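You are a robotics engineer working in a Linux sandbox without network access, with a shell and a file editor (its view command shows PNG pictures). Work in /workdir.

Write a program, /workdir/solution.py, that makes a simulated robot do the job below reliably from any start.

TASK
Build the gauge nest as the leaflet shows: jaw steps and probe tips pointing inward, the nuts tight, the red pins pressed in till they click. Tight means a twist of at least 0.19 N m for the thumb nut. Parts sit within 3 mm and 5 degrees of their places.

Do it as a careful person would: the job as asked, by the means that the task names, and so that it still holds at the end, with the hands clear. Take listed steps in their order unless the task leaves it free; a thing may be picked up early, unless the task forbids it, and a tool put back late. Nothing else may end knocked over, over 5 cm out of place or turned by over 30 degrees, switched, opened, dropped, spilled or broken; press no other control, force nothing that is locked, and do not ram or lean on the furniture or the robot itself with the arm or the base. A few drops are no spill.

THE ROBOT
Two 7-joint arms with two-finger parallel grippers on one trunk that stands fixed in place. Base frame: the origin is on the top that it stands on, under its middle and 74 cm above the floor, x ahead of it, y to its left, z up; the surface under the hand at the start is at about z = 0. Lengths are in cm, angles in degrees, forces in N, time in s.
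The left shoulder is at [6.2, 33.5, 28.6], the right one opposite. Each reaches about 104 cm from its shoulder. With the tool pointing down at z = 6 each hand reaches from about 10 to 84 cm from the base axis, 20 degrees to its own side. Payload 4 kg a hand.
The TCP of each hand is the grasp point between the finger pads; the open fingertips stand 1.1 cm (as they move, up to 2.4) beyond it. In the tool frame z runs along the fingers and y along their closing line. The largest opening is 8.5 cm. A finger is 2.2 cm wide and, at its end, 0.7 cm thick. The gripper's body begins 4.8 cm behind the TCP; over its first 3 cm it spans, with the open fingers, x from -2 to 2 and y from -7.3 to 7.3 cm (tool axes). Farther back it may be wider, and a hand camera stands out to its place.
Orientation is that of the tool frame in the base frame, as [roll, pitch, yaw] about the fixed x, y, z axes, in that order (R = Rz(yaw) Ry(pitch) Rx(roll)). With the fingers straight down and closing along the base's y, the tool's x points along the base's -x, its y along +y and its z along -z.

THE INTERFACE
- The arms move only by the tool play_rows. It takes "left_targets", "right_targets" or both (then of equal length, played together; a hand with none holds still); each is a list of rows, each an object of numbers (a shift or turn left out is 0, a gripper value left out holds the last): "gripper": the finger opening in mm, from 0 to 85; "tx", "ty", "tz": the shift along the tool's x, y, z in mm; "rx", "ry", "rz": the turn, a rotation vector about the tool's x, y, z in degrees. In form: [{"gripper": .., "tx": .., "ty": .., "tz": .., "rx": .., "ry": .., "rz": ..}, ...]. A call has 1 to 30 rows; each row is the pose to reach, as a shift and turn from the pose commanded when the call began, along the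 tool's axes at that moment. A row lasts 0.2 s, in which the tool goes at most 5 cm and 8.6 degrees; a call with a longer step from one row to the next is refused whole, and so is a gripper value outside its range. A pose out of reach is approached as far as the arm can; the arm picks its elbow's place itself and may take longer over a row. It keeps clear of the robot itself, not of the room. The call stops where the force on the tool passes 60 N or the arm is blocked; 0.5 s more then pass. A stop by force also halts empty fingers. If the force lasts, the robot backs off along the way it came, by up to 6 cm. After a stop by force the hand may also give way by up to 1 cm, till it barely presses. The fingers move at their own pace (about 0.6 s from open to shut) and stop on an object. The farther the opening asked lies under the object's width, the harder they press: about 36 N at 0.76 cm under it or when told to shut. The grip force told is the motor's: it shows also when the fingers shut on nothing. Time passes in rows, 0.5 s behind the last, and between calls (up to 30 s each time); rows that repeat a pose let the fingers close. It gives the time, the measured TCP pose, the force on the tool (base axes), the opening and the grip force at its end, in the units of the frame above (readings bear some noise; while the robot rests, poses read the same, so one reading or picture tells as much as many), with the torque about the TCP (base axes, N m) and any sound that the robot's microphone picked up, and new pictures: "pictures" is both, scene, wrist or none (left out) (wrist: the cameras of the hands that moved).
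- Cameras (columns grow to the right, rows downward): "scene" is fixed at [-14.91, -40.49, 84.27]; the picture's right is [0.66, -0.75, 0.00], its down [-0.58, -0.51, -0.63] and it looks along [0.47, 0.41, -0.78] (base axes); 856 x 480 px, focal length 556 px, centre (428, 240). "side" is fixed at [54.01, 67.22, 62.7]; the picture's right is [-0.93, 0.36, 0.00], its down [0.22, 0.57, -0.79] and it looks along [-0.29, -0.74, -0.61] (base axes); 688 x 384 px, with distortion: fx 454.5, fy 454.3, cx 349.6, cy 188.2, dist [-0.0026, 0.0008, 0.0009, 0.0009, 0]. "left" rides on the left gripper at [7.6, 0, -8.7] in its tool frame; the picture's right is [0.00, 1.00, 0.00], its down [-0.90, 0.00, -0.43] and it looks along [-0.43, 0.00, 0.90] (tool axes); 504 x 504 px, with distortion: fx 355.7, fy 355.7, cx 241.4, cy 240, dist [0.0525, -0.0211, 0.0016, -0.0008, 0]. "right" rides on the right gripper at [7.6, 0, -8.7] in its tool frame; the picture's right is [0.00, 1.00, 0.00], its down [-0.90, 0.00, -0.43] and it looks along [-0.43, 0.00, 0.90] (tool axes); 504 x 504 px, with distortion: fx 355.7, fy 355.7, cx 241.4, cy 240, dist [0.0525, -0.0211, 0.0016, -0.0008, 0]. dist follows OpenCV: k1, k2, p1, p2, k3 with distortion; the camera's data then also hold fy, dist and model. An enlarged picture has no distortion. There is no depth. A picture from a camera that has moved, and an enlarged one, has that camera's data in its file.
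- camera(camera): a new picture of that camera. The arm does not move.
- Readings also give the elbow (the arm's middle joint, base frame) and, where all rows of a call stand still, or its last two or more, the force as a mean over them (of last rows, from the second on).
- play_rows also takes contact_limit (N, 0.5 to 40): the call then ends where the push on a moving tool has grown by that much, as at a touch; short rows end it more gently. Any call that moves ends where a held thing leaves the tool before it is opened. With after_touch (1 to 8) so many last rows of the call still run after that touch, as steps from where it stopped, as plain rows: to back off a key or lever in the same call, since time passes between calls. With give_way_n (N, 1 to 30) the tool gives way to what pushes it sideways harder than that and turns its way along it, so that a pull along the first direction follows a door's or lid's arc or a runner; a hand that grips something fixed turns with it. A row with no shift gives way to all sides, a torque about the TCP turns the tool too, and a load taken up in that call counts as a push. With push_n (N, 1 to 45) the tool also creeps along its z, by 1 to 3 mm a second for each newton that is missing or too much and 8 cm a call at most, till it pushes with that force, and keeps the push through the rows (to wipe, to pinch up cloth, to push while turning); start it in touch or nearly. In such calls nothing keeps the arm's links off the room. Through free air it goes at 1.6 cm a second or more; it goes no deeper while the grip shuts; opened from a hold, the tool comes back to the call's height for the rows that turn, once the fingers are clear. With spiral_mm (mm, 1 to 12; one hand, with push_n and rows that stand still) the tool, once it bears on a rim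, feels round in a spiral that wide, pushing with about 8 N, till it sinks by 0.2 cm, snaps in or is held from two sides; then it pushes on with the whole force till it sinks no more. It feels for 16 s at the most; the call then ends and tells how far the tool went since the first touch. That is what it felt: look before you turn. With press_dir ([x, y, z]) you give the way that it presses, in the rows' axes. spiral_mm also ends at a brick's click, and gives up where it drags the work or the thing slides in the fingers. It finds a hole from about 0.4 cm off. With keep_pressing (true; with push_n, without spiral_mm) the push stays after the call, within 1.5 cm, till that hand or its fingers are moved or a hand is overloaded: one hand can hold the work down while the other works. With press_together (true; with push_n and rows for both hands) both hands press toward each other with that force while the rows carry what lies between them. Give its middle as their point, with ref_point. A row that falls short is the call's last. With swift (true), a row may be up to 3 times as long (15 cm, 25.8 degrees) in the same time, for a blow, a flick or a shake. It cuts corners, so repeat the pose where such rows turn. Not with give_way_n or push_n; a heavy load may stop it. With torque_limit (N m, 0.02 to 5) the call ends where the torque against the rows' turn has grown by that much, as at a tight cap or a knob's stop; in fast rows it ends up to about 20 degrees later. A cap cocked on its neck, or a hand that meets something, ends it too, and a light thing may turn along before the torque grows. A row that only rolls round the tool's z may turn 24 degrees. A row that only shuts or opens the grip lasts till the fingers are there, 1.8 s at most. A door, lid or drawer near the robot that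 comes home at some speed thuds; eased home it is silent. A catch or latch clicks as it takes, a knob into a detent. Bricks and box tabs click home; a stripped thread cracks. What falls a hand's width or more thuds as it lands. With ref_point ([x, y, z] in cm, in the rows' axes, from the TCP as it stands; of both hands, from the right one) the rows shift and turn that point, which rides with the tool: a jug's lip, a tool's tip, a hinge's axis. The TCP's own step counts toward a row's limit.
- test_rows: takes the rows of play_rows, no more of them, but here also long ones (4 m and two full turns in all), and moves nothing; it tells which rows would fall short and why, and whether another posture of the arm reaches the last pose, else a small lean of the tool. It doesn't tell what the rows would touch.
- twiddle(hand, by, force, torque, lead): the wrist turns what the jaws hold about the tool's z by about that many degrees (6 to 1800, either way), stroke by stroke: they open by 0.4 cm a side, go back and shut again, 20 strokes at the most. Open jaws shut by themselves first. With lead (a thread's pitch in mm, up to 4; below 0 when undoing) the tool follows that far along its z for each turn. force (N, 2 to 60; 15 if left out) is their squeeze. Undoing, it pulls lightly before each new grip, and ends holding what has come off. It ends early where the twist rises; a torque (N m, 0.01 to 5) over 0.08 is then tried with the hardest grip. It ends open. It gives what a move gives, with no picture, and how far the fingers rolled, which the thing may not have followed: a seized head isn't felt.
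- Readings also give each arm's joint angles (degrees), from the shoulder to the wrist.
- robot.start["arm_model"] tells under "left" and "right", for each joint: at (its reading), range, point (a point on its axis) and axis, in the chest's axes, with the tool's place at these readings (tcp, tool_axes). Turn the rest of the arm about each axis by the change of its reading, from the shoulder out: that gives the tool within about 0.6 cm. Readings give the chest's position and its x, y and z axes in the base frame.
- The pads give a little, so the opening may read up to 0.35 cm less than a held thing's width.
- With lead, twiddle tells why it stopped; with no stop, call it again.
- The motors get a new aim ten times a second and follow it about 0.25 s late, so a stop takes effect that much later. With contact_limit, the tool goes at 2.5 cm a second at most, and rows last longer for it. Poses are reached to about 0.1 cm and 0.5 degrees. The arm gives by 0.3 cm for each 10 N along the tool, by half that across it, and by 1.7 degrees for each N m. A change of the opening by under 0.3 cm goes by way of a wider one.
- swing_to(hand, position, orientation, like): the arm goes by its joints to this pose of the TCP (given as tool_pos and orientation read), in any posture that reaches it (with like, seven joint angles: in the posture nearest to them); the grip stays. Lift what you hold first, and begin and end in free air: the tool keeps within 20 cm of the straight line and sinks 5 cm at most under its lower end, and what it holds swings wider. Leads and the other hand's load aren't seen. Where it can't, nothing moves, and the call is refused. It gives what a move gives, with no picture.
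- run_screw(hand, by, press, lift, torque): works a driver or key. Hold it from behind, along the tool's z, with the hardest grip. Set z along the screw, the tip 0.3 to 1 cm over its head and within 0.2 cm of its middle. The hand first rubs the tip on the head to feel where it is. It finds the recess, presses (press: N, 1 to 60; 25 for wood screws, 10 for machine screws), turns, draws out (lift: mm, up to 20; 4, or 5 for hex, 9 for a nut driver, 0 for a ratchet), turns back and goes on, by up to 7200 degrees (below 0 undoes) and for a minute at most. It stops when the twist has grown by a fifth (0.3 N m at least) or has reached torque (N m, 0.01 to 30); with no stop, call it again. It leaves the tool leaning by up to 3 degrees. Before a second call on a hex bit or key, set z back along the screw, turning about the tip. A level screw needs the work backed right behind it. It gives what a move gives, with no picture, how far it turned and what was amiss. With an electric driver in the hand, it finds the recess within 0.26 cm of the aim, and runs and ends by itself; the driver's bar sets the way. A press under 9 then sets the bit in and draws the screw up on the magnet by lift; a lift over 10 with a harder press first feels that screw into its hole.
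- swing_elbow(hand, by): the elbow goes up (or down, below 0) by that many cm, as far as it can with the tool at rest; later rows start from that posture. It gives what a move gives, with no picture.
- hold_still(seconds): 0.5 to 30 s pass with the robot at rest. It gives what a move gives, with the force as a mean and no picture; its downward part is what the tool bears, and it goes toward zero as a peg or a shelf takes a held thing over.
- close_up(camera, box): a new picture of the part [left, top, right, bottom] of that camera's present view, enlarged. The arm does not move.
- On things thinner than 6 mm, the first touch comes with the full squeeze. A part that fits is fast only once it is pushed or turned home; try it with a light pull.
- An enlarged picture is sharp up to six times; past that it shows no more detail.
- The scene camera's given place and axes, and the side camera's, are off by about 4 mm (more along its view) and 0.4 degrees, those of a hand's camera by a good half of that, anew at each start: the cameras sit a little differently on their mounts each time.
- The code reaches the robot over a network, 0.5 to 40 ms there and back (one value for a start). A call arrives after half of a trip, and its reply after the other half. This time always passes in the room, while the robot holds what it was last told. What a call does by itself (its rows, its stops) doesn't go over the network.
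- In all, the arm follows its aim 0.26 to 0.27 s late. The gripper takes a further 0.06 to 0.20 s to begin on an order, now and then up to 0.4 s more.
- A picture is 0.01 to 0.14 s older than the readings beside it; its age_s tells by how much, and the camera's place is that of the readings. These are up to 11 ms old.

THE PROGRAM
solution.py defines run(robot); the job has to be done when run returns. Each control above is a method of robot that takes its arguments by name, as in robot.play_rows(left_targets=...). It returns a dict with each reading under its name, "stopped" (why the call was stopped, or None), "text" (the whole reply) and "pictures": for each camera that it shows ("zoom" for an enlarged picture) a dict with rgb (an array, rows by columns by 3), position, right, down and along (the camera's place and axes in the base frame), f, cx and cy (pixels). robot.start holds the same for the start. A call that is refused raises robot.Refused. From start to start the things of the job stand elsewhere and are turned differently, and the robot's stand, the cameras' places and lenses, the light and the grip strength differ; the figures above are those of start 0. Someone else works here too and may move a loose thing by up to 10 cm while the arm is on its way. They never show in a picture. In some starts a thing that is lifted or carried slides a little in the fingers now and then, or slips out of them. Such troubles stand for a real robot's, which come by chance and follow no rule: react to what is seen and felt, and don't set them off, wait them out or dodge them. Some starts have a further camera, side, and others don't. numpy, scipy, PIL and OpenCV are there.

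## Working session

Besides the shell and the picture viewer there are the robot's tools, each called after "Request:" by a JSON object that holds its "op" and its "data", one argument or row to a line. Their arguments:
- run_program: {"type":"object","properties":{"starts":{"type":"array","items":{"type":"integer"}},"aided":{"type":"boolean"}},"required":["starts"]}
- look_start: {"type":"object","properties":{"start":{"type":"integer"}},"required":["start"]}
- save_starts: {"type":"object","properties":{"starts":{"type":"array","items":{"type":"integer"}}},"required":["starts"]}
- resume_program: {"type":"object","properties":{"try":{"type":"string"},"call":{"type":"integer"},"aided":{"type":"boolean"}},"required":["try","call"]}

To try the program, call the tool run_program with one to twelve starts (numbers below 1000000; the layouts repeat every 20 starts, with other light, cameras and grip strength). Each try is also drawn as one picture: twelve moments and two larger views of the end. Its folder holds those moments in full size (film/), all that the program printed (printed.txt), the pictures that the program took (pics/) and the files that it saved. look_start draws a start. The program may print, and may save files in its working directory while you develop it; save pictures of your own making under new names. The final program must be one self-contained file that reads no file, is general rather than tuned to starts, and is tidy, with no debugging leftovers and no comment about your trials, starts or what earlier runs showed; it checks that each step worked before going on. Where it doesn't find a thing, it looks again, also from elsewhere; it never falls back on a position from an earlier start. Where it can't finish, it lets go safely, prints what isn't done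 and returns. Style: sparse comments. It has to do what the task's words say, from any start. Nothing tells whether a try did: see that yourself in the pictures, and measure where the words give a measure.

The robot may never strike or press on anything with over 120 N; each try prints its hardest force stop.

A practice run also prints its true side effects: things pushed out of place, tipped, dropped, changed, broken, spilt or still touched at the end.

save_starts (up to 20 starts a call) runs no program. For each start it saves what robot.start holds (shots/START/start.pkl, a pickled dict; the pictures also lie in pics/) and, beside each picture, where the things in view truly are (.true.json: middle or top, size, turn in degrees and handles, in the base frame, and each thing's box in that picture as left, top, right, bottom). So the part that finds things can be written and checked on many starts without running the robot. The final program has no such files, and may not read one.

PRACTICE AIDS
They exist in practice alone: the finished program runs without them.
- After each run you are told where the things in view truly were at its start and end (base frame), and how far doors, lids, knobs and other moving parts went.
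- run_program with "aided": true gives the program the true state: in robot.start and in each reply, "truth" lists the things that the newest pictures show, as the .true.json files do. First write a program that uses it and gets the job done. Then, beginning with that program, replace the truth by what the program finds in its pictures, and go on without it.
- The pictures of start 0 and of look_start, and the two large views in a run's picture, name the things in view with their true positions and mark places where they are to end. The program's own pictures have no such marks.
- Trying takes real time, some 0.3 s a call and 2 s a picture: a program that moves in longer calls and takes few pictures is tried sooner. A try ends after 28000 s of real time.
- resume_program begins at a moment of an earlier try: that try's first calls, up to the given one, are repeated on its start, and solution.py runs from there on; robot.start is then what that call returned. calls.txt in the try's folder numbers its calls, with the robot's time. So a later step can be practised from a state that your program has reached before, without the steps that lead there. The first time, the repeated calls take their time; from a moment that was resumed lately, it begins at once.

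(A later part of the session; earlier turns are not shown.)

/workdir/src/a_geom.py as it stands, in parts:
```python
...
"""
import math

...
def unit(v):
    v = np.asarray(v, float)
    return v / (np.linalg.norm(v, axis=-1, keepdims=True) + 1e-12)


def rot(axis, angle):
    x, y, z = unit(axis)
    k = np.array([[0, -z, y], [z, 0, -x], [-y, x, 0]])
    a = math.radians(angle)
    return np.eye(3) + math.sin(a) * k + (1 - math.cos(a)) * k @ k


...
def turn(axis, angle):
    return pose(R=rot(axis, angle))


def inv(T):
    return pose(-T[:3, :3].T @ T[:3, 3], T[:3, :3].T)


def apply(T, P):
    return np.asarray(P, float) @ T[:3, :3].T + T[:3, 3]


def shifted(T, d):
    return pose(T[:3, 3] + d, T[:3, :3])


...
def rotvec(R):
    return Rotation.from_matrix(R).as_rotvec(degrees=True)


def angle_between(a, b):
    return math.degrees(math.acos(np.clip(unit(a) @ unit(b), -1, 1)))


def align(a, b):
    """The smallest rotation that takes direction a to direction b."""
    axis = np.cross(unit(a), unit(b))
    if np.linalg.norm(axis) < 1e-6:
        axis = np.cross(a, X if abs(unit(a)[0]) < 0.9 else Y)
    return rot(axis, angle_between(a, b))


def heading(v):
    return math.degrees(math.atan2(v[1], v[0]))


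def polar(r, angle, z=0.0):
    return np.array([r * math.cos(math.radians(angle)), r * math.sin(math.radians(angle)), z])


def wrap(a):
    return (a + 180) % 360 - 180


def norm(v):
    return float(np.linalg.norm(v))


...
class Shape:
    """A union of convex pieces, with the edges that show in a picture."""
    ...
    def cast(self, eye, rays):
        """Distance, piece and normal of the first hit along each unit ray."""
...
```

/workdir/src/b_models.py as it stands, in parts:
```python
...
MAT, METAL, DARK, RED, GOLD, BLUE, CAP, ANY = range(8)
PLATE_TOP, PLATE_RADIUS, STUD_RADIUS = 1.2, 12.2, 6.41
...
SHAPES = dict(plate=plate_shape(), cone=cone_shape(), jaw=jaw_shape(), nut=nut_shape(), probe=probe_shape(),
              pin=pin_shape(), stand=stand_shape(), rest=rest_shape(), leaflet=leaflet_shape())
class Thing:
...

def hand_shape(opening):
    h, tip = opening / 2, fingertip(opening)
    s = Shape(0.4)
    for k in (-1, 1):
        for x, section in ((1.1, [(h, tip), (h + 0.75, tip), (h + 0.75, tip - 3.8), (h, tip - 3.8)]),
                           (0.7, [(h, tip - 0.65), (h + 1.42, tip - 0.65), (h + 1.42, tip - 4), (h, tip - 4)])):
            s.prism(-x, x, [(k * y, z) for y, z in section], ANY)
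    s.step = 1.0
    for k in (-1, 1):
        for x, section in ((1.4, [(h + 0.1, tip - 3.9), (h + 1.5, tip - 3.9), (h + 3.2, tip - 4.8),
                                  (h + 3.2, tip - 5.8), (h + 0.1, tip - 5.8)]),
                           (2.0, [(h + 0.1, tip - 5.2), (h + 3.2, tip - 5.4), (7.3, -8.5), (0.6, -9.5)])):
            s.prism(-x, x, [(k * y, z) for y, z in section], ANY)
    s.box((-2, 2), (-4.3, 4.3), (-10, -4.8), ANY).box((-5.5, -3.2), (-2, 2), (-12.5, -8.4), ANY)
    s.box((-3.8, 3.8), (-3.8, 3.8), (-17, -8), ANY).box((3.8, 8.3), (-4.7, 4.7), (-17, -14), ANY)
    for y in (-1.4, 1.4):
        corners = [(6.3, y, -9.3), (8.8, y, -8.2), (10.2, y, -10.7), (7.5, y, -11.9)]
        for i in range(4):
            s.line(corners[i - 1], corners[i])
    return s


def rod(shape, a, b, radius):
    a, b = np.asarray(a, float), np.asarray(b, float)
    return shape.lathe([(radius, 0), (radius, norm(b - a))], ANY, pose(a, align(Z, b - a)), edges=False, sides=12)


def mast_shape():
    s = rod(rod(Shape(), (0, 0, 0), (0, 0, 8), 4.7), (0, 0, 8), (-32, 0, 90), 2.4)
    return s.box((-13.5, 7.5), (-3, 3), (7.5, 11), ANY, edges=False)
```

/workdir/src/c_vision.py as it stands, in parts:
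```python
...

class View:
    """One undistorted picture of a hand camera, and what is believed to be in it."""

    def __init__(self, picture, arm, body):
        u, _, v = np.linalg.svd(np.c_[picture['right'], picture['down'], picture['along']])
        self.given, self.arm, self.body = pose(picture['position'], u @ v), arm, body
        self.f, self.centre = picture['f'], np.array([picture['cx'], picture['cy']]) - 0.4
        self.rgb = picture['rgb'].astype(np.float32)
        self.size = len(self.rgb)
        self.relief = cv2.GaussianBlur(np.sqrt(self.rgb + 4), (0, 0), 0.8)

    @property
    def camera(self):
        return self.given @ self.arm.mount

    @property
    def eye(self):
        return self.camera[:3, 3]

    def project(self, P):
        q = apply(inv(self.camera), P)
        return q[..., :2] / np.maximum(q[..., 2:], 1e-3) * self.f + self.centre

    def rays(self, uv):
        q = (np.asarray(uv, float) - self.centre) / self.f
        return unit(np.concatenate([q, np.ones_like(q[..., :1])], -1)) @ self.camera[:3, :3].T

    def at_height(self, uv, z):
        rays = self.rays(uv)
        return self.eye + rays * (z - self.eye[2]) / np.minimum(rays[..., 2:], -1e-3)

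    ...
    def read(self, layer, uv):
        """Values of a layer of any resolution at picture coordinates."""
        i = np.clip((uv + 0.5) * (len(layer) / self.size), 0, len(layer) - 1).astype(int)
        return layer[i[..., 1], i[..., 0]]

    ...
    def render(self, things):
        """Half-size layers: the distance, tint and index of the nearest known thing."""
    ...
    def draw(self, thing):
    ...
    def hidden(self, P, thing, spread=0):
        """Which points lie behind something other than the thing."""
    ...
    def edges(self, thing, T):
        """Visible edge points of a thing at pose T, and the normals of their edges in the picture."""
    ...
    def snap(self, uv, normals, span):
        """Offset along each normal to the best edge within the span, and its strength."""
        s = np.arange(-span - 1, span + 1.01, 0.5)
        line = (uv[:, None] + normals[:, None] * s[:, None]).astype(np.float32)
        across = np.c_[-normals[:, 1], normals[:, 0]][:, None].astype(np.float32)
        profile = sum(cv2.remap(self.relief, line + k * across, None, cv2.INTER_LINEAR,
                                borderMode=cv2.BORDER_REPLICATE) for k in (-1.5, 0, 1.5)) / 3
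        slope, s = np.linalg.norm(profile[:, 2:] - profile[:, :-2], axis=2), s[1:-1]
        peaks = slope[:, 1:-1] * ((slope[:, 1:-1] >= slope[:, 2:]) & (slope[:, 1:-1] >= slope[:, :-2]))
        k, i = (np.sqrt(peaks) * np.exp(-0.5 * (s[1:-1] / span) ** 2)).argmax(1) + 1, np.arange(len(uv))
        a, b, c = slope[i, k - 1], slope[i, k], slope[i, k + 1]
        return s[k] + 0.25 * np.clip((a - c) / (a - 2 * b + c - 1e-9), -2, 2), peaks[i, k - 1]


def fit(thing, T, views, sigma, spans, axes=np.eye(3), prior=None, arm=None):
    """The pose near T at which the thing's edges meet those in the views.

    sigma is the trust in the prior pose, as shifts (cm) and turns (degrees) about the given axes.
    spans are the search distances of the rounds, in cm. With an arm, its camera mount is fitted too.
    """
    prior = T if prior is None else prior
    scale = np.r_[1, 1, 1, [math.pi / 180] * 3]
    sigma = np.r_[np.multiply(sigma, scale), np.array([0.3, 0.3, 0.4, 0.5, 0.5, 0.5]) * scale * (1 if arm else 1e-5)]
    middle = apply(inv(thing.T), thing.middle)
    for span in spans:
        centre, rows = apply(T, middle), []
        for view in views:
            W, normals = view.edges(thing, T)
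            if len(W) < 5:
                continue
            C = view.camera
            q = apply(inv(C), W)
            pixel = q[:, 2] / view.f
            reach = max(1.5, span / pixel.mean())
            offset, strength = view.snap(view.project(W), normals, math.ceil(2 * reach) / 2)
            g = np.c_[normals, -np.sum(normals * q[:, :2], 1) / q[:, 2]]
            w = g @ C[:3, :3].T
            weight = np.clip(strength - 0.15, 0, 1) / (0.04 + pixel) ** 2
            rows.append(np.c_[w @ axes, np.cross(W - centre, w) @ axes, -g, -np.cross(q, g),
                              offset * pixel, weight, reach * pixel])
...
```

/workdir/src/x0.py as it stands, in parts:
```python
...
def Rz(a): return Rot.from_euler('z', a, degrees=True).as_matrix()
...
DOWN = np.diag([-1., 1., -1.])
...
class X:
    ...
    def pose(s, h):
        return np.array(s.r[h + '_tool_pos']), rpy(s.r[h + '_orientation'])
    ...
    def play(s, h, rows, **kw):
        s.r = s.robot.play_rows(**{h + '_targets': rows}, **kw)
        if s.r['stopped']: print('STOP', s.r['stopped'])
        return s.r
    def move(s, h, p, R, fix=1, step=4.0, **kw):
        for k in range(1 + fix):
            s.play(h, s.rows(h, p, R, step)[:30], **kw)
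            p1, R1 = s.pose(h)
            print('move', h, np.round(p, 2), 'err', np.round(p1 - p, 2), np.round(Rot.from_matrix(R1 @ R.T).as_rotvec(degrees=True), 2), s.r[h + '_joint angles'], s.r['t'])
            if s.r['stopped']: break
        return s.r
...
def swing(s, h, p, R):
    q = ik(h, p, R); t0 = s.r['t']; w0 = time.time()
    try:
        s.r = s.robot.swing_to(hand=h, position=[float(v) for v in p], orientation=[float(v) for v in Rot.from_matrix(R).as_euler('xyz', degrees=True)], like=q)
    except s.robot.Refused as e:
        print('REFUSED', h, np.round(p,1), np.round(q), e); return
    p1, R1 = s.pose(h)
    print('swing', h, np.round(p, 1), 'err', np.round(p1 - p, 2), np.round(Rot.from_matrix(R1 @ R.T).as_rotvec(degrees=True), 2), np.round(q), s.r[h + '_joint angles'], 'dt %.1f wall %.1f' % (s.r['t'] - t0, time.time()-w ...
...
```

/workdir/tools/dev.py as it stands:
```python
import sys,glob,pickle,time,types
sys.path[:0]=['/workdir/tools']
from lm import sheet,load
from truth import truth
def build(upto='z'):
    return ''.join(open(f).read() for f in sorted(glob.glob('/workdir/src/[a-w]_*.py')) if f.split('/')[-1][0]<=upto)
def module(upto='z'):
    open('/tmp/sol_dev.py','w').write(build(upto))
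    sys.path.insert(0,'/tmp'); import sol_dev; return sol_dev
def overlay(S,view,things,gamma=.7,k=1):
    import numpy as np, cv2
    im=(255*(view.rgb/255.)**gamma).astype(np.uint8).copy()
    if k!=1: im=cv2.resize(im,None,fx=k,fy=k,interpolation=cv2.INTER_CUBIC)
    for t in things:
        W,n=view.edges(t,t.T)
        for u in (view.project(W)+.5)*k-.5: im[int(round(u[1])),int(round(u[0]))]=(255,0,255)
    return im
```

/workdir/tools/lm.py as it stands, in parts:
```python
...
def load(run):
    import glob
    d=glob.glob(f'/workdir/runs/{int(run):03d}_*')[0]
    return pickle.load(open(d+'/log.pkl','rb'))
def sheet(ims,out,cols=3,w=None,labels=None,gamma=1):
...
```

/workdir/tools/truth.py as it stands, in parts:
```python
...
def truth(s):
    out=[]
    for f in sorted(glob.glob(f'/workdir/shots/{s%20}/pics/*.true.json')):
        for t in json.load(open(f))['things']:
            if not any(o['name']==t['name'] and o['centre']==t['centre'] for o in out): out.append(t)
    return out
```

View /workdir/v/a.png

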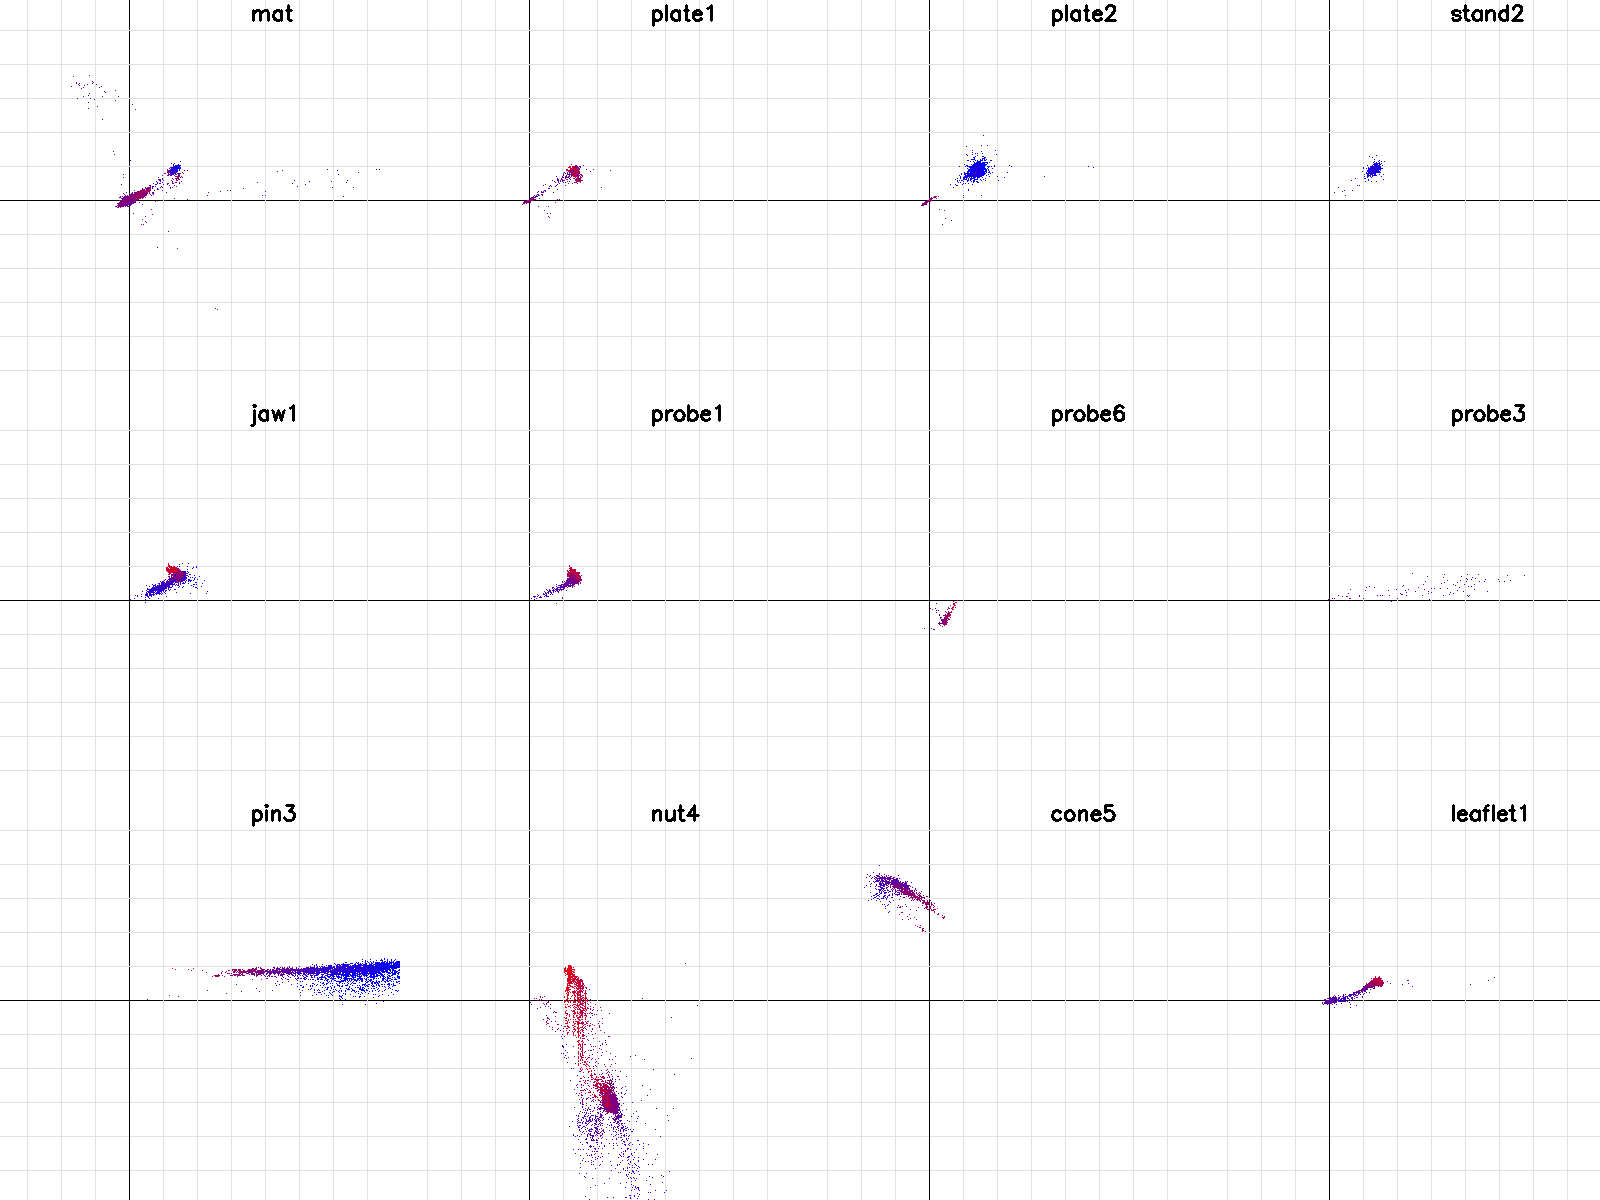

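```bash
cd /workdir; cp solution.py tools/survey009.py; cat src/x0.py > solution.py; cat >> solution.py <<'E'

def run(robot):
    x = X(robot); h='right'
    p, R = x.pose(h); x.move(h, [min(p[0], 42), p[1], max(p[2], 31)], R, fix=0)
    R=Rz(200)@DOWN; p=np.array([42,-25,14.])
    x.swing(h,p,R)
    out=open('e.txt','w')
    def rep(tag,off=0):
        p1,R1=x.pose(h); print(tag,np.round(p1-p+[0,0,off],2),np.round(Rot.from_matrix(R1@R.T).as_rotvec(degrees=True),1),x.r['t'],file=out)
    rep('swing')
    for k in range(4): x.play(h,[{'tz':0}]); rep('zero')
    for k in range(6):
        x.play(h,[{'tz':1}]); rep('+1',.1); x.play(h,[{'tz':-1}]); rep('-1')
    for k in range(6):
        x.play(h,[{'tz':10},{'tz':20}]); rep('+20',2); x.play(h,[{'tz':-10},{'tz':-20}]); rep('-20')
    for k in range(3):
        x.play(h,[{'tz':2*i} for i in range(1,11)],contact_limit=5); rep('c+20',2); x.play(h,[{'tz':-10},{'tz':-20}]); rep('-20')
    for k in range(3): x.play(h,[{'gripper':30+10*k}]); rep('grip')
    for k in range(3): x.r=robot.hold_still(seconds=.5); rep('hold')
    for k in range(3): x.swing(h,p,R); rep('swing')
    for k in range(2):
        x.play(h,[{'rz':24*i} for i in range(1,6)]); rep('roll'); x.play(h,[{'rz':-24*i} for i in range(1,6)]); rep('back'); print(x.r[h+'_joint angles'],file=out)
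    for k in range(3):
        x.swing(h,p+[0,0,1],R); x.play(h,[{'tz':10}]); rep('sw+10')
    x.swing(h,p,Rz(290)@DOWN); rep('yaw90'); x.swing(h,p+[-12,25,6],Rz(290)@DOWN); rep('far')
E
```

```text
(no output)
```

Request:
{"op": "run_program", "data": {
  "starts": [7]
}}

```text
start 7: the program ran to its end; ended at 72 s after 57 calls; force stops 0; side effects: none; picture: runs/010_start7/film.png
truly, at the start (base frame, cm): centring cone middle [27.3, -12.4, 2.6], turned -83.0 degrees; stepped jaw middle [52.3, -11.4, 0.9], turned -160.0 degrees; gauge probe middle [18.2, 17.9, 1.2], turned -18.0 degrees; stepped jaw middle [9.7, -3.7, 0.9], turned 82.0 degrees; gauge probe middle [25.4, 35.0, 0.8], turned 171.0 degrees; stepped jaw middle [19.9, 1.3, 0.9], turned -12.0 degrees; gauge probe middle [39.2, 32.1, 0.8], turned 125.0 degrees; thumb nut middle [40.3, 5.4, 0.9], turned 24.0 degrees; locking pin middle [26.7, 1.4, 1.5], turned -126.0 degrees; thumb nut middle [53.0, -23.1, 0.9], turned 43.0 degrees; locking pin middle [44.5, -3.2, 1.5], turned -164.0 degrees; thumb nut middle [37.8, -22.8, 0.9], turned -158.0 degrees; locking pin middle [22.9, 7.7, 1.5], turned -123.0 degrees; leaflet middle [59.2, 14.4, 13.3], turned -85.0 degrees; pin stand middle [40.5, -6.5, 1.3], turned -90.0 degrees; probe rest middle [38.0, 41.5, 1.3], turned -90.0 degrees
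truly, at the end (base frame, cm): centring cone middle [27.3, -12.4, 2.6], turned -83.0 degrees; stepped jaw middle [52.3, -11.4, 0.9], turned -160.0 degrees; gauge probe middle [18.2, 17.9, 1.2], turned -18.0 degrees; stepped jaw middle [9.7, -3.7, 0.9], turned 82.0 degrees; gauge probe middle [25.4, 35.0, 0.8], turned 171.0 degrees; stepped jaw middle [19.9, 1.3, 0.9], turned -12.0 degrees; gauge probe middle [39.2, 32.1, 0.8], turned 125.0 degrees; thumb nut middle [40.3, 5.4, 0.9], turned 24.0 degrees; locking pin middle [26.7, 1.4, 1.5], turned -126.0 degrees; thumb nut middle [53.0, -23.1, 0.9], turned 43.0 degrees; locking pin middle [44.5, -3.2, 1.5], turned -164.0 degrees; thumb nut middle [37.8, -22.8, 0.9], turned -158.0 degrees; locking pin middle [22.9, 7.7, 1.5], turned -123.0 degrees; pin stand middle [40.5, -6.5, 1.3], turned -90.0 degrees; leaflet middle [59.2, 14.4, 13.3], turned -85.0 degrees; probe rest middle [38.0, 41.5, 1.3], turned -90.0 degrees
move right [36.7  -8.27 35.2 ] err [ 0.   -0.02  0.  ] [0. 0. 0.] [24.9, 12.1, -17.5, 85.1, 3.7, 83.3, 137.6] 1.3
swing right [ 42. -25.  14.] err [ 0.03  0.04 -0.02] [ 0.09  0.03 -0.1 ] [ 13.  21.   0. 115.  -0.  43.   7.] [12.4, 21.3, 0.1, 115.3, -0.2, 43.4, 7.8] dt 7.3 wall 3.7 None
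swing right [ 42. -25.  14.] err [ 0.    0.05 -0.05] [ 0.09  0.03 -0.1 ] [ 13.  21.   0. 115.  -0.  43.   7.] [11.8, 21.4, -0.6, 115.3, 0.1, 43.3, 7.5] dt 0.8 wall 0.5 None
swing right [ 42. -25.  14.] err [ 0.    0.05 -0.05] [ 0.13 -0.06 -0.1 ] [ 13.  21.   0. 115.  -0.  43.   7.] [11.8, 21.4, -0.6, 115.3, 0.1, 43.3, 7.5] dt 0.7 wall 0.5 None
swing right [ 42. -25.  14.] err [ 0.    0.05 -0.05] [ 0.09  0.03 -0.1 ] [ 13.  21.   0. 115.  -0.  43.   7.] [11.8, 21.4, -0.6, 115.3, 0.1, 43.3, 7.5] dt 0.7 wall 0.5 None
swing right [ 42. -25.  15.] err [-0.06 -0.03 -0.02] [-0.19 -0.07 -0.1 ] [ 13.  20.   0. 115.  -0.  45.   7.] [12.6, 20.2, 0.1, 114.6, 0.2, 45.2, 7.3] dt 0.8 wall 1.2 None
swing right [ 42. -25.  15.] err [ 0.01  0.   -0.03] [-0.19 -0.07 -0.1 ] [ 13.  20.   0. 115.  -0.  45.   7.] [12.5, 20.2, 0.1, 114.5, 0.2, 45.2, 7.3] dt 0.9 wall 0.6 None
swing right [ 42. -25.  15.] err [-0.03  0.03 -0.02] [-0.19 -0.07 -0.1 ] [ 13.  20.   0. 115.  -0.  45.   7.] [12.5, 20.2, 0.0, 114.6, 0.2, 45.2, 7.2] dt 0.9 wall 0.6 None
swing right [ 42. -25.  14.] err [ 0.05  0.01 -0.03] [ 0.07 -0.19 -0.  ] [ 13.  21.   0. 115.  -0.  43.  97.] [11.7, 21.3, -0.8, 115.4, 0.4, 43.1, 97.2] dt 5.2 wall 3.1 None
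swing right [30.  0. 20.] err [-0.06  0.06  0.05] [-0.03 -0.22  0.  ] [ 54.  20.   0. 103.   0.  57.  56.] [52.1, 20.1, -2.5, 102.9, 1.2, 56.8, 54.8] dt 2.9 wall 2.5 None
```

```bash
cd /workdir; cat runs/010_start7/e.txt | tr -s ' '
```

```text
swing [ 0.03 0.04 -0.02] [ 0.1 0. -0.1] 8.6
zero [ 0.03 0.04 -0.01] [ 0.1 0. -0.1] 9.3
zero [ 0.03 0.04 -0.01] [ 0.1 0. -0.1] 10.1
zero [ 0.03 0.04 -0.01] [ 0.1 0. -0.1] 10.8
zero [ 0.03 0.04 -0.01] [ 0.1 0. -0.1] 11.5
+1 [ 0.03 0.04 -0.03] [ 0.1 0. -0.1] 12.3
-1 [ 0.02 0.04 -0.02] [ 0.1 0. -0.1] 13.0
+1 [ 0.01 0.04 -0.05] [ 0.1 0. -0.1] 13.8
-1 [ 0.02 0.01 -0.05] [ 0.1 0. -0.1] 14.5
+1 [0.02 0.01 0.04] [ 0.1 0. -0.1] 15.2
-1 [ 0.02 0.01 -0.06] [ 0.1 0. -0.1] 16.0
+1 [0.02 0.01 0.04] [ 0.1 0. -0.1] 16.7
-1 [ 0.02 0.01 -0.06] [ 0.1 0. -0.1] 17.5
+1 [ 0.03 0.02 -0.07] [ 0.1 0. -0.1] 18.2
-1 [ 0.01 0.05 -0.05] [ 0.1 0. -0.1] 19.0
+1 [ 0.05 0.04 -0.06] [ 0.1 0. -0.1] 19.7
-1 [ 0.05 0.05 -0.06] [ 0.1 0. -0.1] 20.4
+20 [-0.01 0. -0.01] [ 0.1 0. -0.1] 21.4
-20 [-0.04 0.03 0.01] [ 0.1 -0.1 -0.1] 22.3
+20 [ 0.01 -0.09 -0.07] [ 0.1 0. -0.1] 23.3
-20 [ 0.03 -0.05 0.03] [ 0.1 -0.1 -0.1] 24.2
+20 [-0.02 0.04 -0.07] [0.1 0. 0. ] 25.2
-20 [0.03 0.01 0.02] [ 0.1 -0.1 -0.1] 26.1
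+20 [-0.01 0. -0.03] [ 0.1 0. -0.1] 27.1
-20 [0.02 0.01 0.05] [ 0.1 -0.1 -0.1] 28.0
+20 [-0.05 0. -0.02] [ 0.1 0. -0.1] 28.9
-20 [-0.03 -0.02 0. ] [ 0.1 -0.1 -0.1] 29.9
+20 [-0.03 0.07 -0.04] [ 0.1 0. -0.1] 30.8
-20 [ 0.03 -0.01 -0.06] [ 0.1 -0.1 -0.1] 31.8
c+20 [-0.04 0. -0.04] [ 0.1 0. -0.1] 34.3
-20 [0.02 0. 0.04] [ 0.1 -0.1 -0.1] 35.2
c+20 [-0.04 -0.01 -0.01] [ 0.1 0. -0.1] 37.8
-20 [-0.09 0.04 0.05] [ 0.1 -0.1 -0.1] 38.7
c+20 [-0.06 0.02 0. ] [ 0.1 0. -0.1] 41.3
-20 [ 0. 0.05 -0.01] [ 0.1 -0.1 -0.1] 42.2
grip [ 0. 0.05 -0.04] [ 0.1 0. -0.1] 43.4
grip [ 0. 0.05 -0.04] [ 0.1 0. -0.1] 44.3
grip [ 0. 0.05 -0.05] [ 0.1 0. -0.1] 45.2
hold [ 0. 0.05 -0.05] [ 0.1 0. -0.1] 46.3
hold [ 0. 0.05 -0.05] [ 0.1 0. -0.1] 47.3
hold [ 0. 0.05 -0.05] [ 0.1 0. -0.1] 48.3
swing [ 0. 0.05 -0.05] [ 0.1 0. -0.1] 49.1
swing [ 0. 0.05 -0.05] [ 0.1 -0.1 -0.1] 49.8
swing [ 0. 0.05 -0.05] [ 0.1 0. -0.1] 50.5
roll [ 0.02 0.07 -0.02] [ 1.000e-01 -2.000e-01 -1.201e+02] 52.6
back [ 0.04 -0.03 0.11] [-0.2 -0.1 0.1] 54.7
[12.2, 21.2, -0.3, 115.2, 0.4, 43.6, 7.3]
roll [0.03 0.03 0.07] [ 3.000e-01 -1.000e-01 -1.201e+02] 56.7
back [ 0.02 -0.03 0.01] [-0.2 -0.1 0.1] 58.8
[12.5, 21.3, 0.0, 115.3, 0.3, 43.4, 7.5]
sw+10 [0.03 0. 0. ] [-0.2 0. -0.1] 60.3
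sw+10 [-0.01 0.03 0.04] [-0.2 0. -0.1] 61.9
sw+10 [-0.03 0.03 -0.01] [-0.2 0. -0.1] 63.5
yaw90 [ 0.05 0.01 -0.03] [-0.1 -0.2 90. ] 68.7
far [-12.06 25.06 6.05] [-0.2 -0.2 90. ] 71.6
```

```bash
cd /workdir; python3 - <<'E'
s=open('src/c_vision.py').read()
s=s.replace('''class View:
''','''def ramp(v, low, high):
    return np.clip((v - low) / (high - low), 0, 1)


def chroma(rgb):
    """Log red over green, log blue over green, log green."""
    r, g, b = np.log(cv2.GaussianBlur(rgb, (0, 0), 1.0) + 10).transpose(2, 0, 1)
    return np.stack([r - g, b - g, g])


def mat_colour(rgb):
    c = chroma(rgb)
    green = (c[0] < -0.12) & (c[1] < -0.03)
    return np.median(c[:, green], 1) if green.mean() > 0.1 else None


def tint_layers(rgb, mat):
    """How well each pixel suits each tint, judged against the colour of the mat."""
    u, v, level = chroma(rgb) - (mat + [0.26, 0.17, 0]).astype(np.float32)[:, None, None]
    green, yellow = ramp(-2.7 * u - 1.76 * v, 0.35, 0.65), 0.55 * u - 0.84 * v
    red = ramp(u, 0.12, 0.3) * ramp(u + v, -0.05, 0.05)
    blue = ramp(v, 0.15, 0.3)
    cap = ramp(yellow, 0.05, 0.1) * ramp(-u, 0.06, 0.12) * (v > -0.45)
    gold = ramp(yellow, 0.12, 0.25) * (1 - cap) * (1 - red)
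    plain = 1 - np.max([red, blue, cap, gold], 0)
    metal = plain * (1 - green)
    gold = np.maximum(gold, 0.5 * (rgb[..., :2].min(2) > 240))
    return np.stack([plain * green, metal, metal * ramp(-level, 0.2, 0.6), red, gold, blue, cap, np.ones_like(red)])


class View:
''')
s=s.replace('''(0, 0), 0.8)

    @property
    def camera''','''(0, 0), 0.8)
        if arm.mat is None:
            arm.mat = mat_colour(self.rgb)
        self.like = tint_layers(self.rgb, np.array([-0.26, -0.17, 5.0]) if arm.mat is None else arm.mat)

    @property
    def camera''')
s=s.replace('''peaks[i, k - 1]

''','''peaks[i, k - 1]

    def patch(self, thing, T, cell):
        """A grid of picture points over the thing at pose T, with its distance and tint at each."""
        uv = self.project(apply(T, np.vstack(thing.shape.hulls))).clip(-self.size, 2 * self.size)
        grid = np.stack(np.meshgrid(*(np.arange(a, b + cell, cell) for a, b in zip(uv.min(0), uv.max(0)))), -1)
        far, piece, _ = thing.shape.cast(apply(inv(T), self.eye), self.rays(grid).reshape(-1, 2 + 1) @ T[:3, :3])
        return grid, far.reshape(grid.shape[:2]), np.array(thing.shape.tints + [-1])[piece].reshape(grid.shape[:2])

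    def pixels(self, length, P):
        return length * self.f / max(apply(inv(self.camera), P)[2], 5)

    def judge(self, thing, T):
        """How much of the thing at pose T is in sight, how well it matches, and the length of edge that it explains."""
        grid, far, tint = self.patch(thing, T, self.pixels(thing.shape.step, T[:3, 3]))
        uv, far, tint = grid[tint >= 0], far[tint >= 0], tint[tint >= 0]
        shown = ~self.hidden(self.eye + self.rays(uv) * far[:, None], thing)
        W, normals = self.edges(thing, T)
        if shown.sum() < 10 or len(W) < 10:
            return 0.0, 0.0, 0.0
        groups = [self.read(self.like[t], uv[shown & (tint == t)]) for t in set(tint[shown])]
        colour = np.average([g.mean() for g in groups], weights=[len(g) ** 0.3 for g in groups])
        near = max(1.2, self.pixels(0.06, T[:3, 3]))
        offset, strength = self.snap(self.project(W), normals, math.ceil(2 * near))
        support = ramp(strength, 0.15, 0.6) * np.exp(-0.5 * (offset / near) ** 2)
        return shown.mean(), support.mean() * colour, (support - 0.3).sum() * thing.shape.step * colour

''').replace('2 + 1','3')
open('src/c_vision.py','w').write(s)
E
cat > src/d_arm.py <<'E'


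# ---------------------------------------------------------------- arms

UPPER_ARM, FOREARM, WRIST = 42.1, 31.4, 30.95
DOWN = np.diag([-1.0, 1.0, -1.0])
LENS, SIGHT = np.array([7.6, 0, -8.7]), unit([-0.43, 0, 0.9])


class Link:
    """The robot with its latest readings."""

    def __init__(self, robot):
        self.robot, self.reply = robot, robot.start

    def call(self, control, **arguments):
        self.reply = getattr(self.robot, control)(**arguments)
        return self.reply


class Arm:
    def __init__(self, link, name):
        self.link, self.name, self.side = link, name, 1 if name == 'left' else -1
        self.shoulder = np.array([6, 33 * self.side, 28.6])
        self.aim, self.mount, self.mat, self.nest, self.held = self.tool, np.eye(4), None, None, None

    def reading(self, key):
        return np.array(self.link.reply[f'{self.name}_{key}'], float)

    @property
    def tool(self):
        return pose(self.reading('tool_pos'), Rotation.from_euler('xyz', self.reading('orientation'), True).as_matrix())

    @property
    def joints(self):
        return self.reading('joint angles')

    @property
    def opening(self):
        return float(np.clip(self.reading('gripper_width'), 0, 8.5))

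    def solve(self, T):
        """Joint angles with the elbow up for a tool pose, or None."""
        w = T[:3, 3] - WRIST * T[:3, 2] - self.shoulder
        d, azimuth = norm(w), heading(w)
        if not 26.8 < d < 72 or abs(azimuth) > 135:
            return None
        elbow = 180 - math.degrees(math.acos((UPPER_ARM ** 2 + FOREARM ** 2 - d * d) / (2 * UPPER_ARM * FOREARM)))
        lift = angle_between(w, Z) - math.degrees(math.acos((UPPER_ARM ** 2 + d * d - FOREARM ** 2) / (2 * UPPER_ARM * d)))
        M = (rot(Z, azimuth) @ rot(Y, lift + elbow)).T @ T[:3, :3] @ rot(Z, 180)
        a, b, c = heading(M[:, 2]), angle_between(M[:, 2], Z), heading([-M[2, 0], M[2, 1]])
        if abs(a) > 90:
            a, b, c = wrap(a + 180), -b, wrap(c + 180)
        if abs(b) > 110 or abs(c) > 160 or lift < -5:
            return None
        return np.array([-self.side * azimuth, lift, 0, elbow, self.side * a, b, self.side * c])

    def forward(self, q):
        """Elbow, wrist and tool pose for joint angles."""
        R = rot(Z, -self.side * q[0]) @ rot(Y, q[1])
        elbow = self.shoulder + UPPER_ARM * R[:, 2]
        R = R @ rot(Z, self.side * q[2]) @ rot(Y, q[3])
        wrist = elbow + FOREARM * R[:, 2]
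        R = R @ rot(Z, self.side * q[4]) @ rot(Y, q[5]) @ rot(Z, self.side * q[6] + 180)
        return elbow, wrist, pose(wrist + WRIST * R[:, 2], R)

    def column(self):
        return Thing('robot', np.eye(4), rod(Shape(), self.shoulder * [1, 1, 0], self.shoulder + 5 * Z, 4.9))

    def limbs(self):
        elbow, wrist, tool = self.forward(self.joints)
        links = rod(rod(Shape(), self.shoulder, elbow, 6), elbow, wrist, 5.5)
        rod(links, wrist, apply(tool, [0, 0, -16]), 4.5)
        return [Thing('robot', np.eye(4), links), Thing('robot', self.tool, hand_shape(round(self.opening, 1)))]
E
cat > src/e_scene.py <<'E'


# ---------------------------------------------------------------- what lies where

COUNT = dict(cone=1, jaw=3, nut=3, probe=3, pin=3, stand=1, rest=1)
# The directions in each thing that can point up when it rests, the usual one first.
RESTS = dict(cone=[Z, -Z, X], jaw=[Z, Y, -Y, -Z, X], nut=[Z, -Z, X], probe=[unit([1, 0, -0.055])],
             pin=[Z, unit([1, 0, -0.29]), unit([1, 0, 0.65]), -Z], stand=[Z], rest=[Z])
ROUND = ('cone', 'nut', 'probe', 'pin')
GOOD = 0.4


def resting(kind, R, xy, floor):
    """The pose with orientation R whose middle is over xy and whose lowest point is on the floor."""
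    corners = np.vstack(SHAPES[kind].hulls) @ R.T
    middle = (corners.min(0) + corners.max(0)) / 2
    return pose([xy[0] - middle[0], xy[1] - middle[1], floor - corners[:, 2].min()], R)


def rest_of(kind, T):
    """Index of the nearest resting attitude, and the rotation that brings T into it."""
    up = T[2, :3]
    spin = rot(Z, heading(up)) if kind in ROUND else np.eye(3)
    i = int(np.argmax([up @ spin @ u for u in RESTS[kind]]))
    return i, align(T[:3, :3] @ spin @ RESTS[kind][i], Z)


class Scene:
    """The things on the table, kept up to date from the views."""

    def __init__(self):
        self.things, self.plate, self.table = [], None, None

    def of_kind(self, kind):
        return [t for t in self.things if t.kind == kind]

    def floors(self, P, margin):
        r = norm((P - self.plate.T[:3, 3])[:2]) - PLATE_RADIUS
        return [z for z, ok in ((0, r > -margin), (PLATE_TOP, r < margin)) if ok]

    def lay_out(self, views):
        """Finds the table's outline, the plate and the leaflet in a map of where the mat shows."""
        cell, corner = 0.5, np.array([-15.0, -80.0, 0.5])
        P = np.stack(np.meshgrid(np.arange(210), np.arange(320), [0]), -1)[:, :, 0] * cell + corner
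        mat, seen = np.zeros(P.shape[:2], np.float32), np.zeros(P.shape[:2], bool)
        for view in views:
            view.render([])
            shown = ~view.hidden(P, None, 6)
            mat, seen = np.maximum(mat, view.read(view.like[MAT], view.project(P)) * shown), seen | shown
        regions, n = ndimage.label(ndimage.binary_opening(mat > 0.5, iterations=2))
        large = np.isin(regions, 1 + np.flatnonzero(np.bincount(regions.ravel())[1:] > 800))
        if not large.any():
            return False
        self.table = cv2.convexHull(P[large][:, :2].astype(np.float32))[:, 0]
        solid = ((1 - 2 * mat) * seen * self.on_table(P, 0)).astype(np.float32)
        x, y = np.meshgrid(*[np.arange(-50, 51) * cell] * 2)

        def place(weights, yaws):
            found = []
            for yaw in yaws:
                c, s, _ = polar(1, yaw)
                match = cv2.filter2D(solid, -1, weights(c * x + s * y, c * y - s * x).astype(np.float32),
                                     borderType=cv2.BORDER_CONSTANT)
                found.append((match.max(), yaw, P.reshape(-1, 3)[match.argmax()] * [1, 1, 0]))
            _, yaw, at = max(found, key=lambda f: f[0])
            return pose(at, rot(Z, yaw))

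        def marks(T):
            shape = SHAPES['plate']
            W = apply(T, shape.centres)
            return sum((view.read(view.like.transpose(1, 2, 0), view.project(W))[range(len(W)), shape.tints]
                        * ~view.hidden(W, None)).sum() for view in views)

        T = place(lambda a, b: 4.0 * (np.hypot(a, b) < PLATE_RADIUS) - 3.0 * (np.hypot(a, b) < PLATE_RADIUS + 2), [0])
        self.plate = Thing('plate', max((T @ turn(Z, yaw) for yaw in range(0, 360, 2)), key=marks))
        T = place(lambda a, b: 2.0 * (abs(a) < 21) * (abs(b - 3) < 3) - 1.0 * (abs(a) < 24) * (abs(b - 1.5) < 4.5),
                  range(-130, -49, 2))
        self.things = [self.plate, Thing('leaflet', T)]
        for thing in self.things:
            thing.T = fit(thing, thing.T, views, (1, 1, 0.01, 0.01, 0.01, 3), (1.0, 0.7, 0.5, 0.3))
        return max(view.judge(self.plate, self.plate.T)[1] for view in views) > 0.25

    def on_table(self, P, margin):
        along = np.roll(self.table, -1, 0) - self.table
        inward = unit(np.c_[-along[:, 1], along[:, 0]])
        return (P[..., :2] @ inward.T - np.sum(inward * self.table, 1)).min(-1) > margin

    def refine(self, thing, T, views, spans=(0.6, 0.35, 0.2, 0.1)):
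        """The best pose near T, set exactly on the table or the plate where the views agree with that."""
        loose = (1, 1, 1, 10, 10, 10) if thing.kind == 'probe' else (1, 1, 0.25, 3, 3, 10)
        T = fit(thing, T, views, loose, spans)
        found = [(sum(v.judge(thing, T)[2] for v in views), T)]
        level = rest_of(thing.kind, T)[1]
        middle = apply(T @ inv(thing.T), thing.middle)
        for floor in self.floors(middle, 1.5) if norm(rotvec(level)) < 10 else ():
            flat = resting(thing.kind, level @ T[:3, :3], middle, floor)
            if abs(flat[2, 3] - T[2, 3]) < 0.7:
                flat = fit(thing, flat, views, (1, 1, 0.005, 0.05, 0.05, 10), spans[1:])
                found.append((1.15 * sum(v.judge(thing, flat)[2] for v in views), flat))
        return max(found, key=lambda f: f[0])[1]

    def follow(self, thing, view):
        """Refits a known thing with a new view. False if it is not there, None if out of sight."""
        if view.judge(thing, thing.T)[0] < 0.6:
            return None
        for earlier in (thing.views[-2:], [])[not thing.views:]:
            views = earlier + [view]
            T = self.refine(thing, fit(thing, thing.T, [view], (0.5, 0.5, 0.3, 3, 3, 6), (0.8, 0.4)), views)
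            scores = [v.judge(thing, T)[1] for v in views]
            if min(scores) > GOOD:
                thing.T, thing.views, thing.score = T, views, scores[-1]
                return True
        return False

    def guesses(self, view, kind, seed, gain):
        """Resting poses near the picture point seed, ranked by the unexplained colour that they cover."""
        thing, found = Thing(kind, np.eye(4)), []
        spot = view.at_height(seed, 1.5)
        cell = view.pixels(max(0.2, thing.shape.reach / 25), spot)
        half = int(view.pixels(2 * thing.shape.reach, spot) / cell) + 2
        window = (np.stack(np.meshgrid(*[np.arange(-half, half + 1)] * 2), -1) * cell + seed).astype(np.float32)
        layers = {t: cv2.remap(gain[t], window, None, cv2.INTER_LINEAR) for t in set(thing.shape.tints)}
        for i, up in enumerate(RESTS[kind]):
            still = kind in ROUND and abs(up[2]) > 0.99
            step = 360 if still else 6 if thing.shape.reach > 4 else 15
            for yaw in range(0, 180 if kind in ('stand', 'rest') else 360, step):
                T = resting(kind, rot(Z, yaw) @ align(up, Z), spot, self.floors(spot, 0.01)[-1])
                grid, _, tint = view.patch(thing, T, cell)
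                if max(tint.shape) > 2 * half:
                    continue
                match = sum(cv2.matchTemplate(layer, (tint == t).astype(np.float32), cv2.TM_CCORR)
                            * (3 if t in (RED, CAP) else 1) for t, layer in layers.items())
                shift = window[np.unravel_index(match.argmax(), match.shape)] - grid[0, 0]
                middle = apply(T, thing.middle)
                found.append((match.max(), i, yaw, T, view.project(middle) + shift, middle))
        found.sort(key=lambda f: -f[0])
        kept = []
        for match, i, yaw, T, uv, middle in found:
            if match > 0.7 * found[0][0] and not any(j == i and abs(wrap(yaw - y)) < 40 for j, y, _ in kept):
                lifts = [z - self.floors(spot, 0.01)[-1] for z in self.floors(view.at_height(uv, middle[2]), 1.0)]
                kept.append((i, yaw, [shifted(T, view.at_height(uv, middle[2] + z) - middle) for z in lifts]))
        return [(i, T) for i in range(len(RESTS[kind])) for _, _, poses in [k for k in kept if k[0] == i][:3]
                for T in poses]

    def identify(self, view, kinds, seed, gain):
        found = []
        for kind in kinds:
            for rest, T in self.guesses(view, kind, seed, gain):
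                thing = Thing(kind, T)
                loose = (1, 1, 0.7, 8, 8, 10) if kind == 'probe' else (1, 1, 0.1, 1, 1, 10)
                thing.T = fit(thing, T, [view], loose, (0.4, 0.25, 0.15))
                shown, thing.score, length = view.judge(thing, thing.T)
                if shown > 0.6 and thing.score > GOOD:
                    found.append((length * (0.8 if rest else 1), thing))
        return max(found, key=lambda f: f[0])[1] if found else None

    def update(self, view):
        """Checks the known loose things against a view, and explains what else shows in it."""
        view.render(self.things)
        for thing in [t for t in self.things if t.kind in COUNT and t.seat is None]:
            if self.follow(thing, view) is False:
                self.things.remove(thing)
        view.render(self.things)
        view.tint[(view.owner < 0) & ~self.on_table(view.at_height(view.grid(), 0.5), 0.5)] = ANY
        like, tried = view.like[:, ::2, ::2], []
        unknown = ndimage.binary_dilation(view.tint == ANY, iterations=2)
        for _ in range(25):
            explained = np.max([like[t] * ndimage.binary_dilation(view.tint == t) for t in range(ANY)], 0)
            blobs, n = ndimage.label(ndimage.binary_opening((explained < 0.4) & ~unknown, np.ones((2, 2))))
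            seeds = []
            for k in range(n):
                uv = np.argwhere(blobs == k + 1)[:, ::-1] * 2.0
                seed = uv[np.linalg.norm(uv - uv.mean(0), axis=1).argmin()]
                area = like[:ANY, blobs == k + 1].sum(1) * 4 / view.pixels(1, view.at_height(seed, 1)) ** 2
                kinds = [kind for kind, likely in (
                    ('cone', area[BLUE] > 4), ('nut', area[GOLD] > 0.8), ('pin', area[RED] > 0.8),
                    ('probe', area[CAP] > 0.3 and area[GOLD] < 0.8 or area[METAL] > 3), ('jaw', 3 < area[METAL] < 40),
                    ('stand', area[DARK] > 20), ('rest', area[DARK] > 60)) if likely]
                if kinds and all(norm(seed - s) > 6 for s in tried):
                    seeds.append((area[METAL:].sum(), seed, kinds))
            if not seeds:
                break
            _, seed, kinds = max(seeds, key=lambda s: s[0])
            tried.append(seed)
            gain = [cv2.resize((layer - explained) * ~unknown, (view.size,) * 2) for layer in like]
            thing = self.identify(view, kinds, seed, gain)
            if thing:
                self.add(thing, view)

    def add(self, thing, view):
        """Takes in a newly seen thing; one too many of its kind means that an older entry is stale."""
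        rivals = [t for t in self.of_kind(thing.kind) if t.seat is None]
        twins = [t for t in rivals if norm(t.middle - thing.middle) < 1.5]
        if not twins and len(self.of_kind(thing.kind)) >= COUNT[thing.kind]:
            twins = sorted(rivals, key=lambda t: (view in t.views, norm(t.middle - thing.middle)))[:1]
            if not twins or (view in twins[0].views and twins[0].score > thing.score):
                return
        thing.views = [view]
        self.things = [t for t in self.things if t not in twins] + [thing]
        view.draw(thing)
E
sed -i 's/^def hand_shape(opening):/@functools.lru_cache(None)\ndef hand_shape(opening):/' src/b_models.py; sed -i 's/^import math$/import functools\nimport math/' src/a_geom.py
cat >> tools/dev.py <<'E'
def compare(S,things,s):
    import numpy as np
    out=[];left=[t for t in things if t.kind not in('plate',)]
    for t in truth(s):
        k=t['name'].split()[-1]; c=np.array(t['centre'])
        mid=lambda o:(S.apply(o.T,[0,9.65,13.3]) if k=='leaflet' else S.apply(o.T,S.apply(S.inv(o.T),o.middle)))
        m=sorted([o for o in left if o.kind==k],key=lambda o:S.norm(mid(o)-c))
        if not m or S.norm(mid(m[0])-c)>2.5: out.append(f'MISS {k}{c.tolist()}'); continue
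        o=m[0]; left.remove(o); e=mid(o)-c; note=''
        if k=='jaw' and (abs(S.wrap(S.heading(o.T[:3,0])-t['yaw']-180))>4 or o.T[2,2]<.99): note=f' yaw{S.wrap(S.heading(o.T[:3,0])-t["yaw"]-180):.0f} up{o.T[2,2]:.2f}'
        if k=='probe' and abs(S.wrap(S.heading(o.T[:3,2])-t['yaw']-180))>5: note=f' yaw{S.wrap(S.heading(o.T[:3,2])-t["yaw"]-180):.0f}'
        if k in('pin','nut','cone') and abs(S.angle_between(o.T[:3,2],S.Z)-t['tilt'])>5: note=f' tilt{S.angle_between(o.T[:3,2],S.Z):.0f}/{t["tilt"]}'
        if S.norm(e)>.35 or note: out.append(f'{k}{c.tolist()} e{np.round(e,1).tolist()}{note} s{o.score:.2f} n{len(o.views)}')
    out+=[f'EXTRA {o.kind}{np.round(o.middle,1).tolist()} s{o.score:.2f}' for o in left]
    return out
E
cat > /tmp/t4.py <<'E'
import sys; sys.path[:0]=['/workdir/tools']
from dev import *
S=module('e'); globals().update({k:v for k,v in vars(S).items() if not k.startswith('__')})
def go(s):
    L=pickle.load(open(f'/workdir/runs/009_start{s}/log.pkl','rb'))
    link=types.SimpleNamespace(reply=L[0]['state']); arms={h:Arm(link,h) for h in('left','right')}; V=[]
    t0=time.time()
    for p in L:
        link.reply=p['state']; V.append(View(p,arms[p['cam']],[Thing('robot',np.eye(4),mast_shape())]+[x for a in arms.values() for x in a.limbs()+[a.column()]]))
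    sc=Scene(); ok=sc.lay_out(V); t1=time.time()
    for h in('left','right'):
        T=fit(sc.plate,sc.plate.T,[v for v in V if v.arm is arms[h]],(1,1,.005,.01,.01,3) if h=='left' else [.005]*6,(.6,.4,.25,.15,.1),arm=arms[h]); sc.plate.T=T
    for v in V: sc.update(v)
    print(s,ok,np.round(sc.plate.T[:2,3],2),round(heading(sc.plate.T[:3,0]),1),'t %.1f %.1f'%(t1-t0,time.time()-t1),'min %.2f'%min(t.score for t in sc.things if t.kind in COUNT),compare(S,sc.things,s),flush=True)
    return sc,V
if __name__=='__main__':
  for s in sys.argv[1:]: sc,V=go(int(s))
  sheet([overlay(S,v,[t for t in sc.things if v in t.views or t.kind not in COUNT]) for v in V],'/workdir/v/a.png',4)
E
export OMP_NUM_THREADS=1 OPENBLAS_NUM_THREADS=1; python3 /tmp/t4.py 3 0
```

```text
Traceback (most recent call last):
  File "/tmp/t4.py", line 17, in <module>
    for s in sys.argv[1:]: sc,V=go(int(s))
                                ~~^^^^^^^^
  File "/tmp/t4.py", line 13, in go
    for v in V: sc.update(v)
                ~~~~~~~~~^^^
  File "/tmp/sol_dev.py", line 807, in update
    thing = self.identify(view, kinds, seed, gain)
  File "/tmp/sol_dev.py", line 769, in identify
    for rest, T in self.guesses(view, kind, seed, gain):
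                   ~~~~~~~~~~~~^^^^^^^^^^^^^^^^^^^^^^^^
  File "/tmp/sol_dev.py", line 752, in guesses
    match = sum(cv2.matchTemplate(layer, (tint == t).astype(np.float32), cv2.TM_CCORR)
  File "/tmp/sol_dev.py", line 752, in <genexpr>
    match = sum(cv2.matchTemplate(layer, (tint == t).astype(np.float32), cv2.TM_CCORR)
                ~~~~~~~~~~~~~~~~~^^^^^^^^^^^^^^^^^^^^^^^^^^^^^^^^^^^^^^^^^^^^^^^^^^^^^
cv2.error: OpenCV(4.12.0) /io/opencv/modules/imgproc/src/templmatch.cpp:1168: error: (-215:Assertion failed) (depth == CV_8U || depth == CV_32F) && type == _templ.type() && _img.dims() <= 2 in function 'matchTemplate'
```

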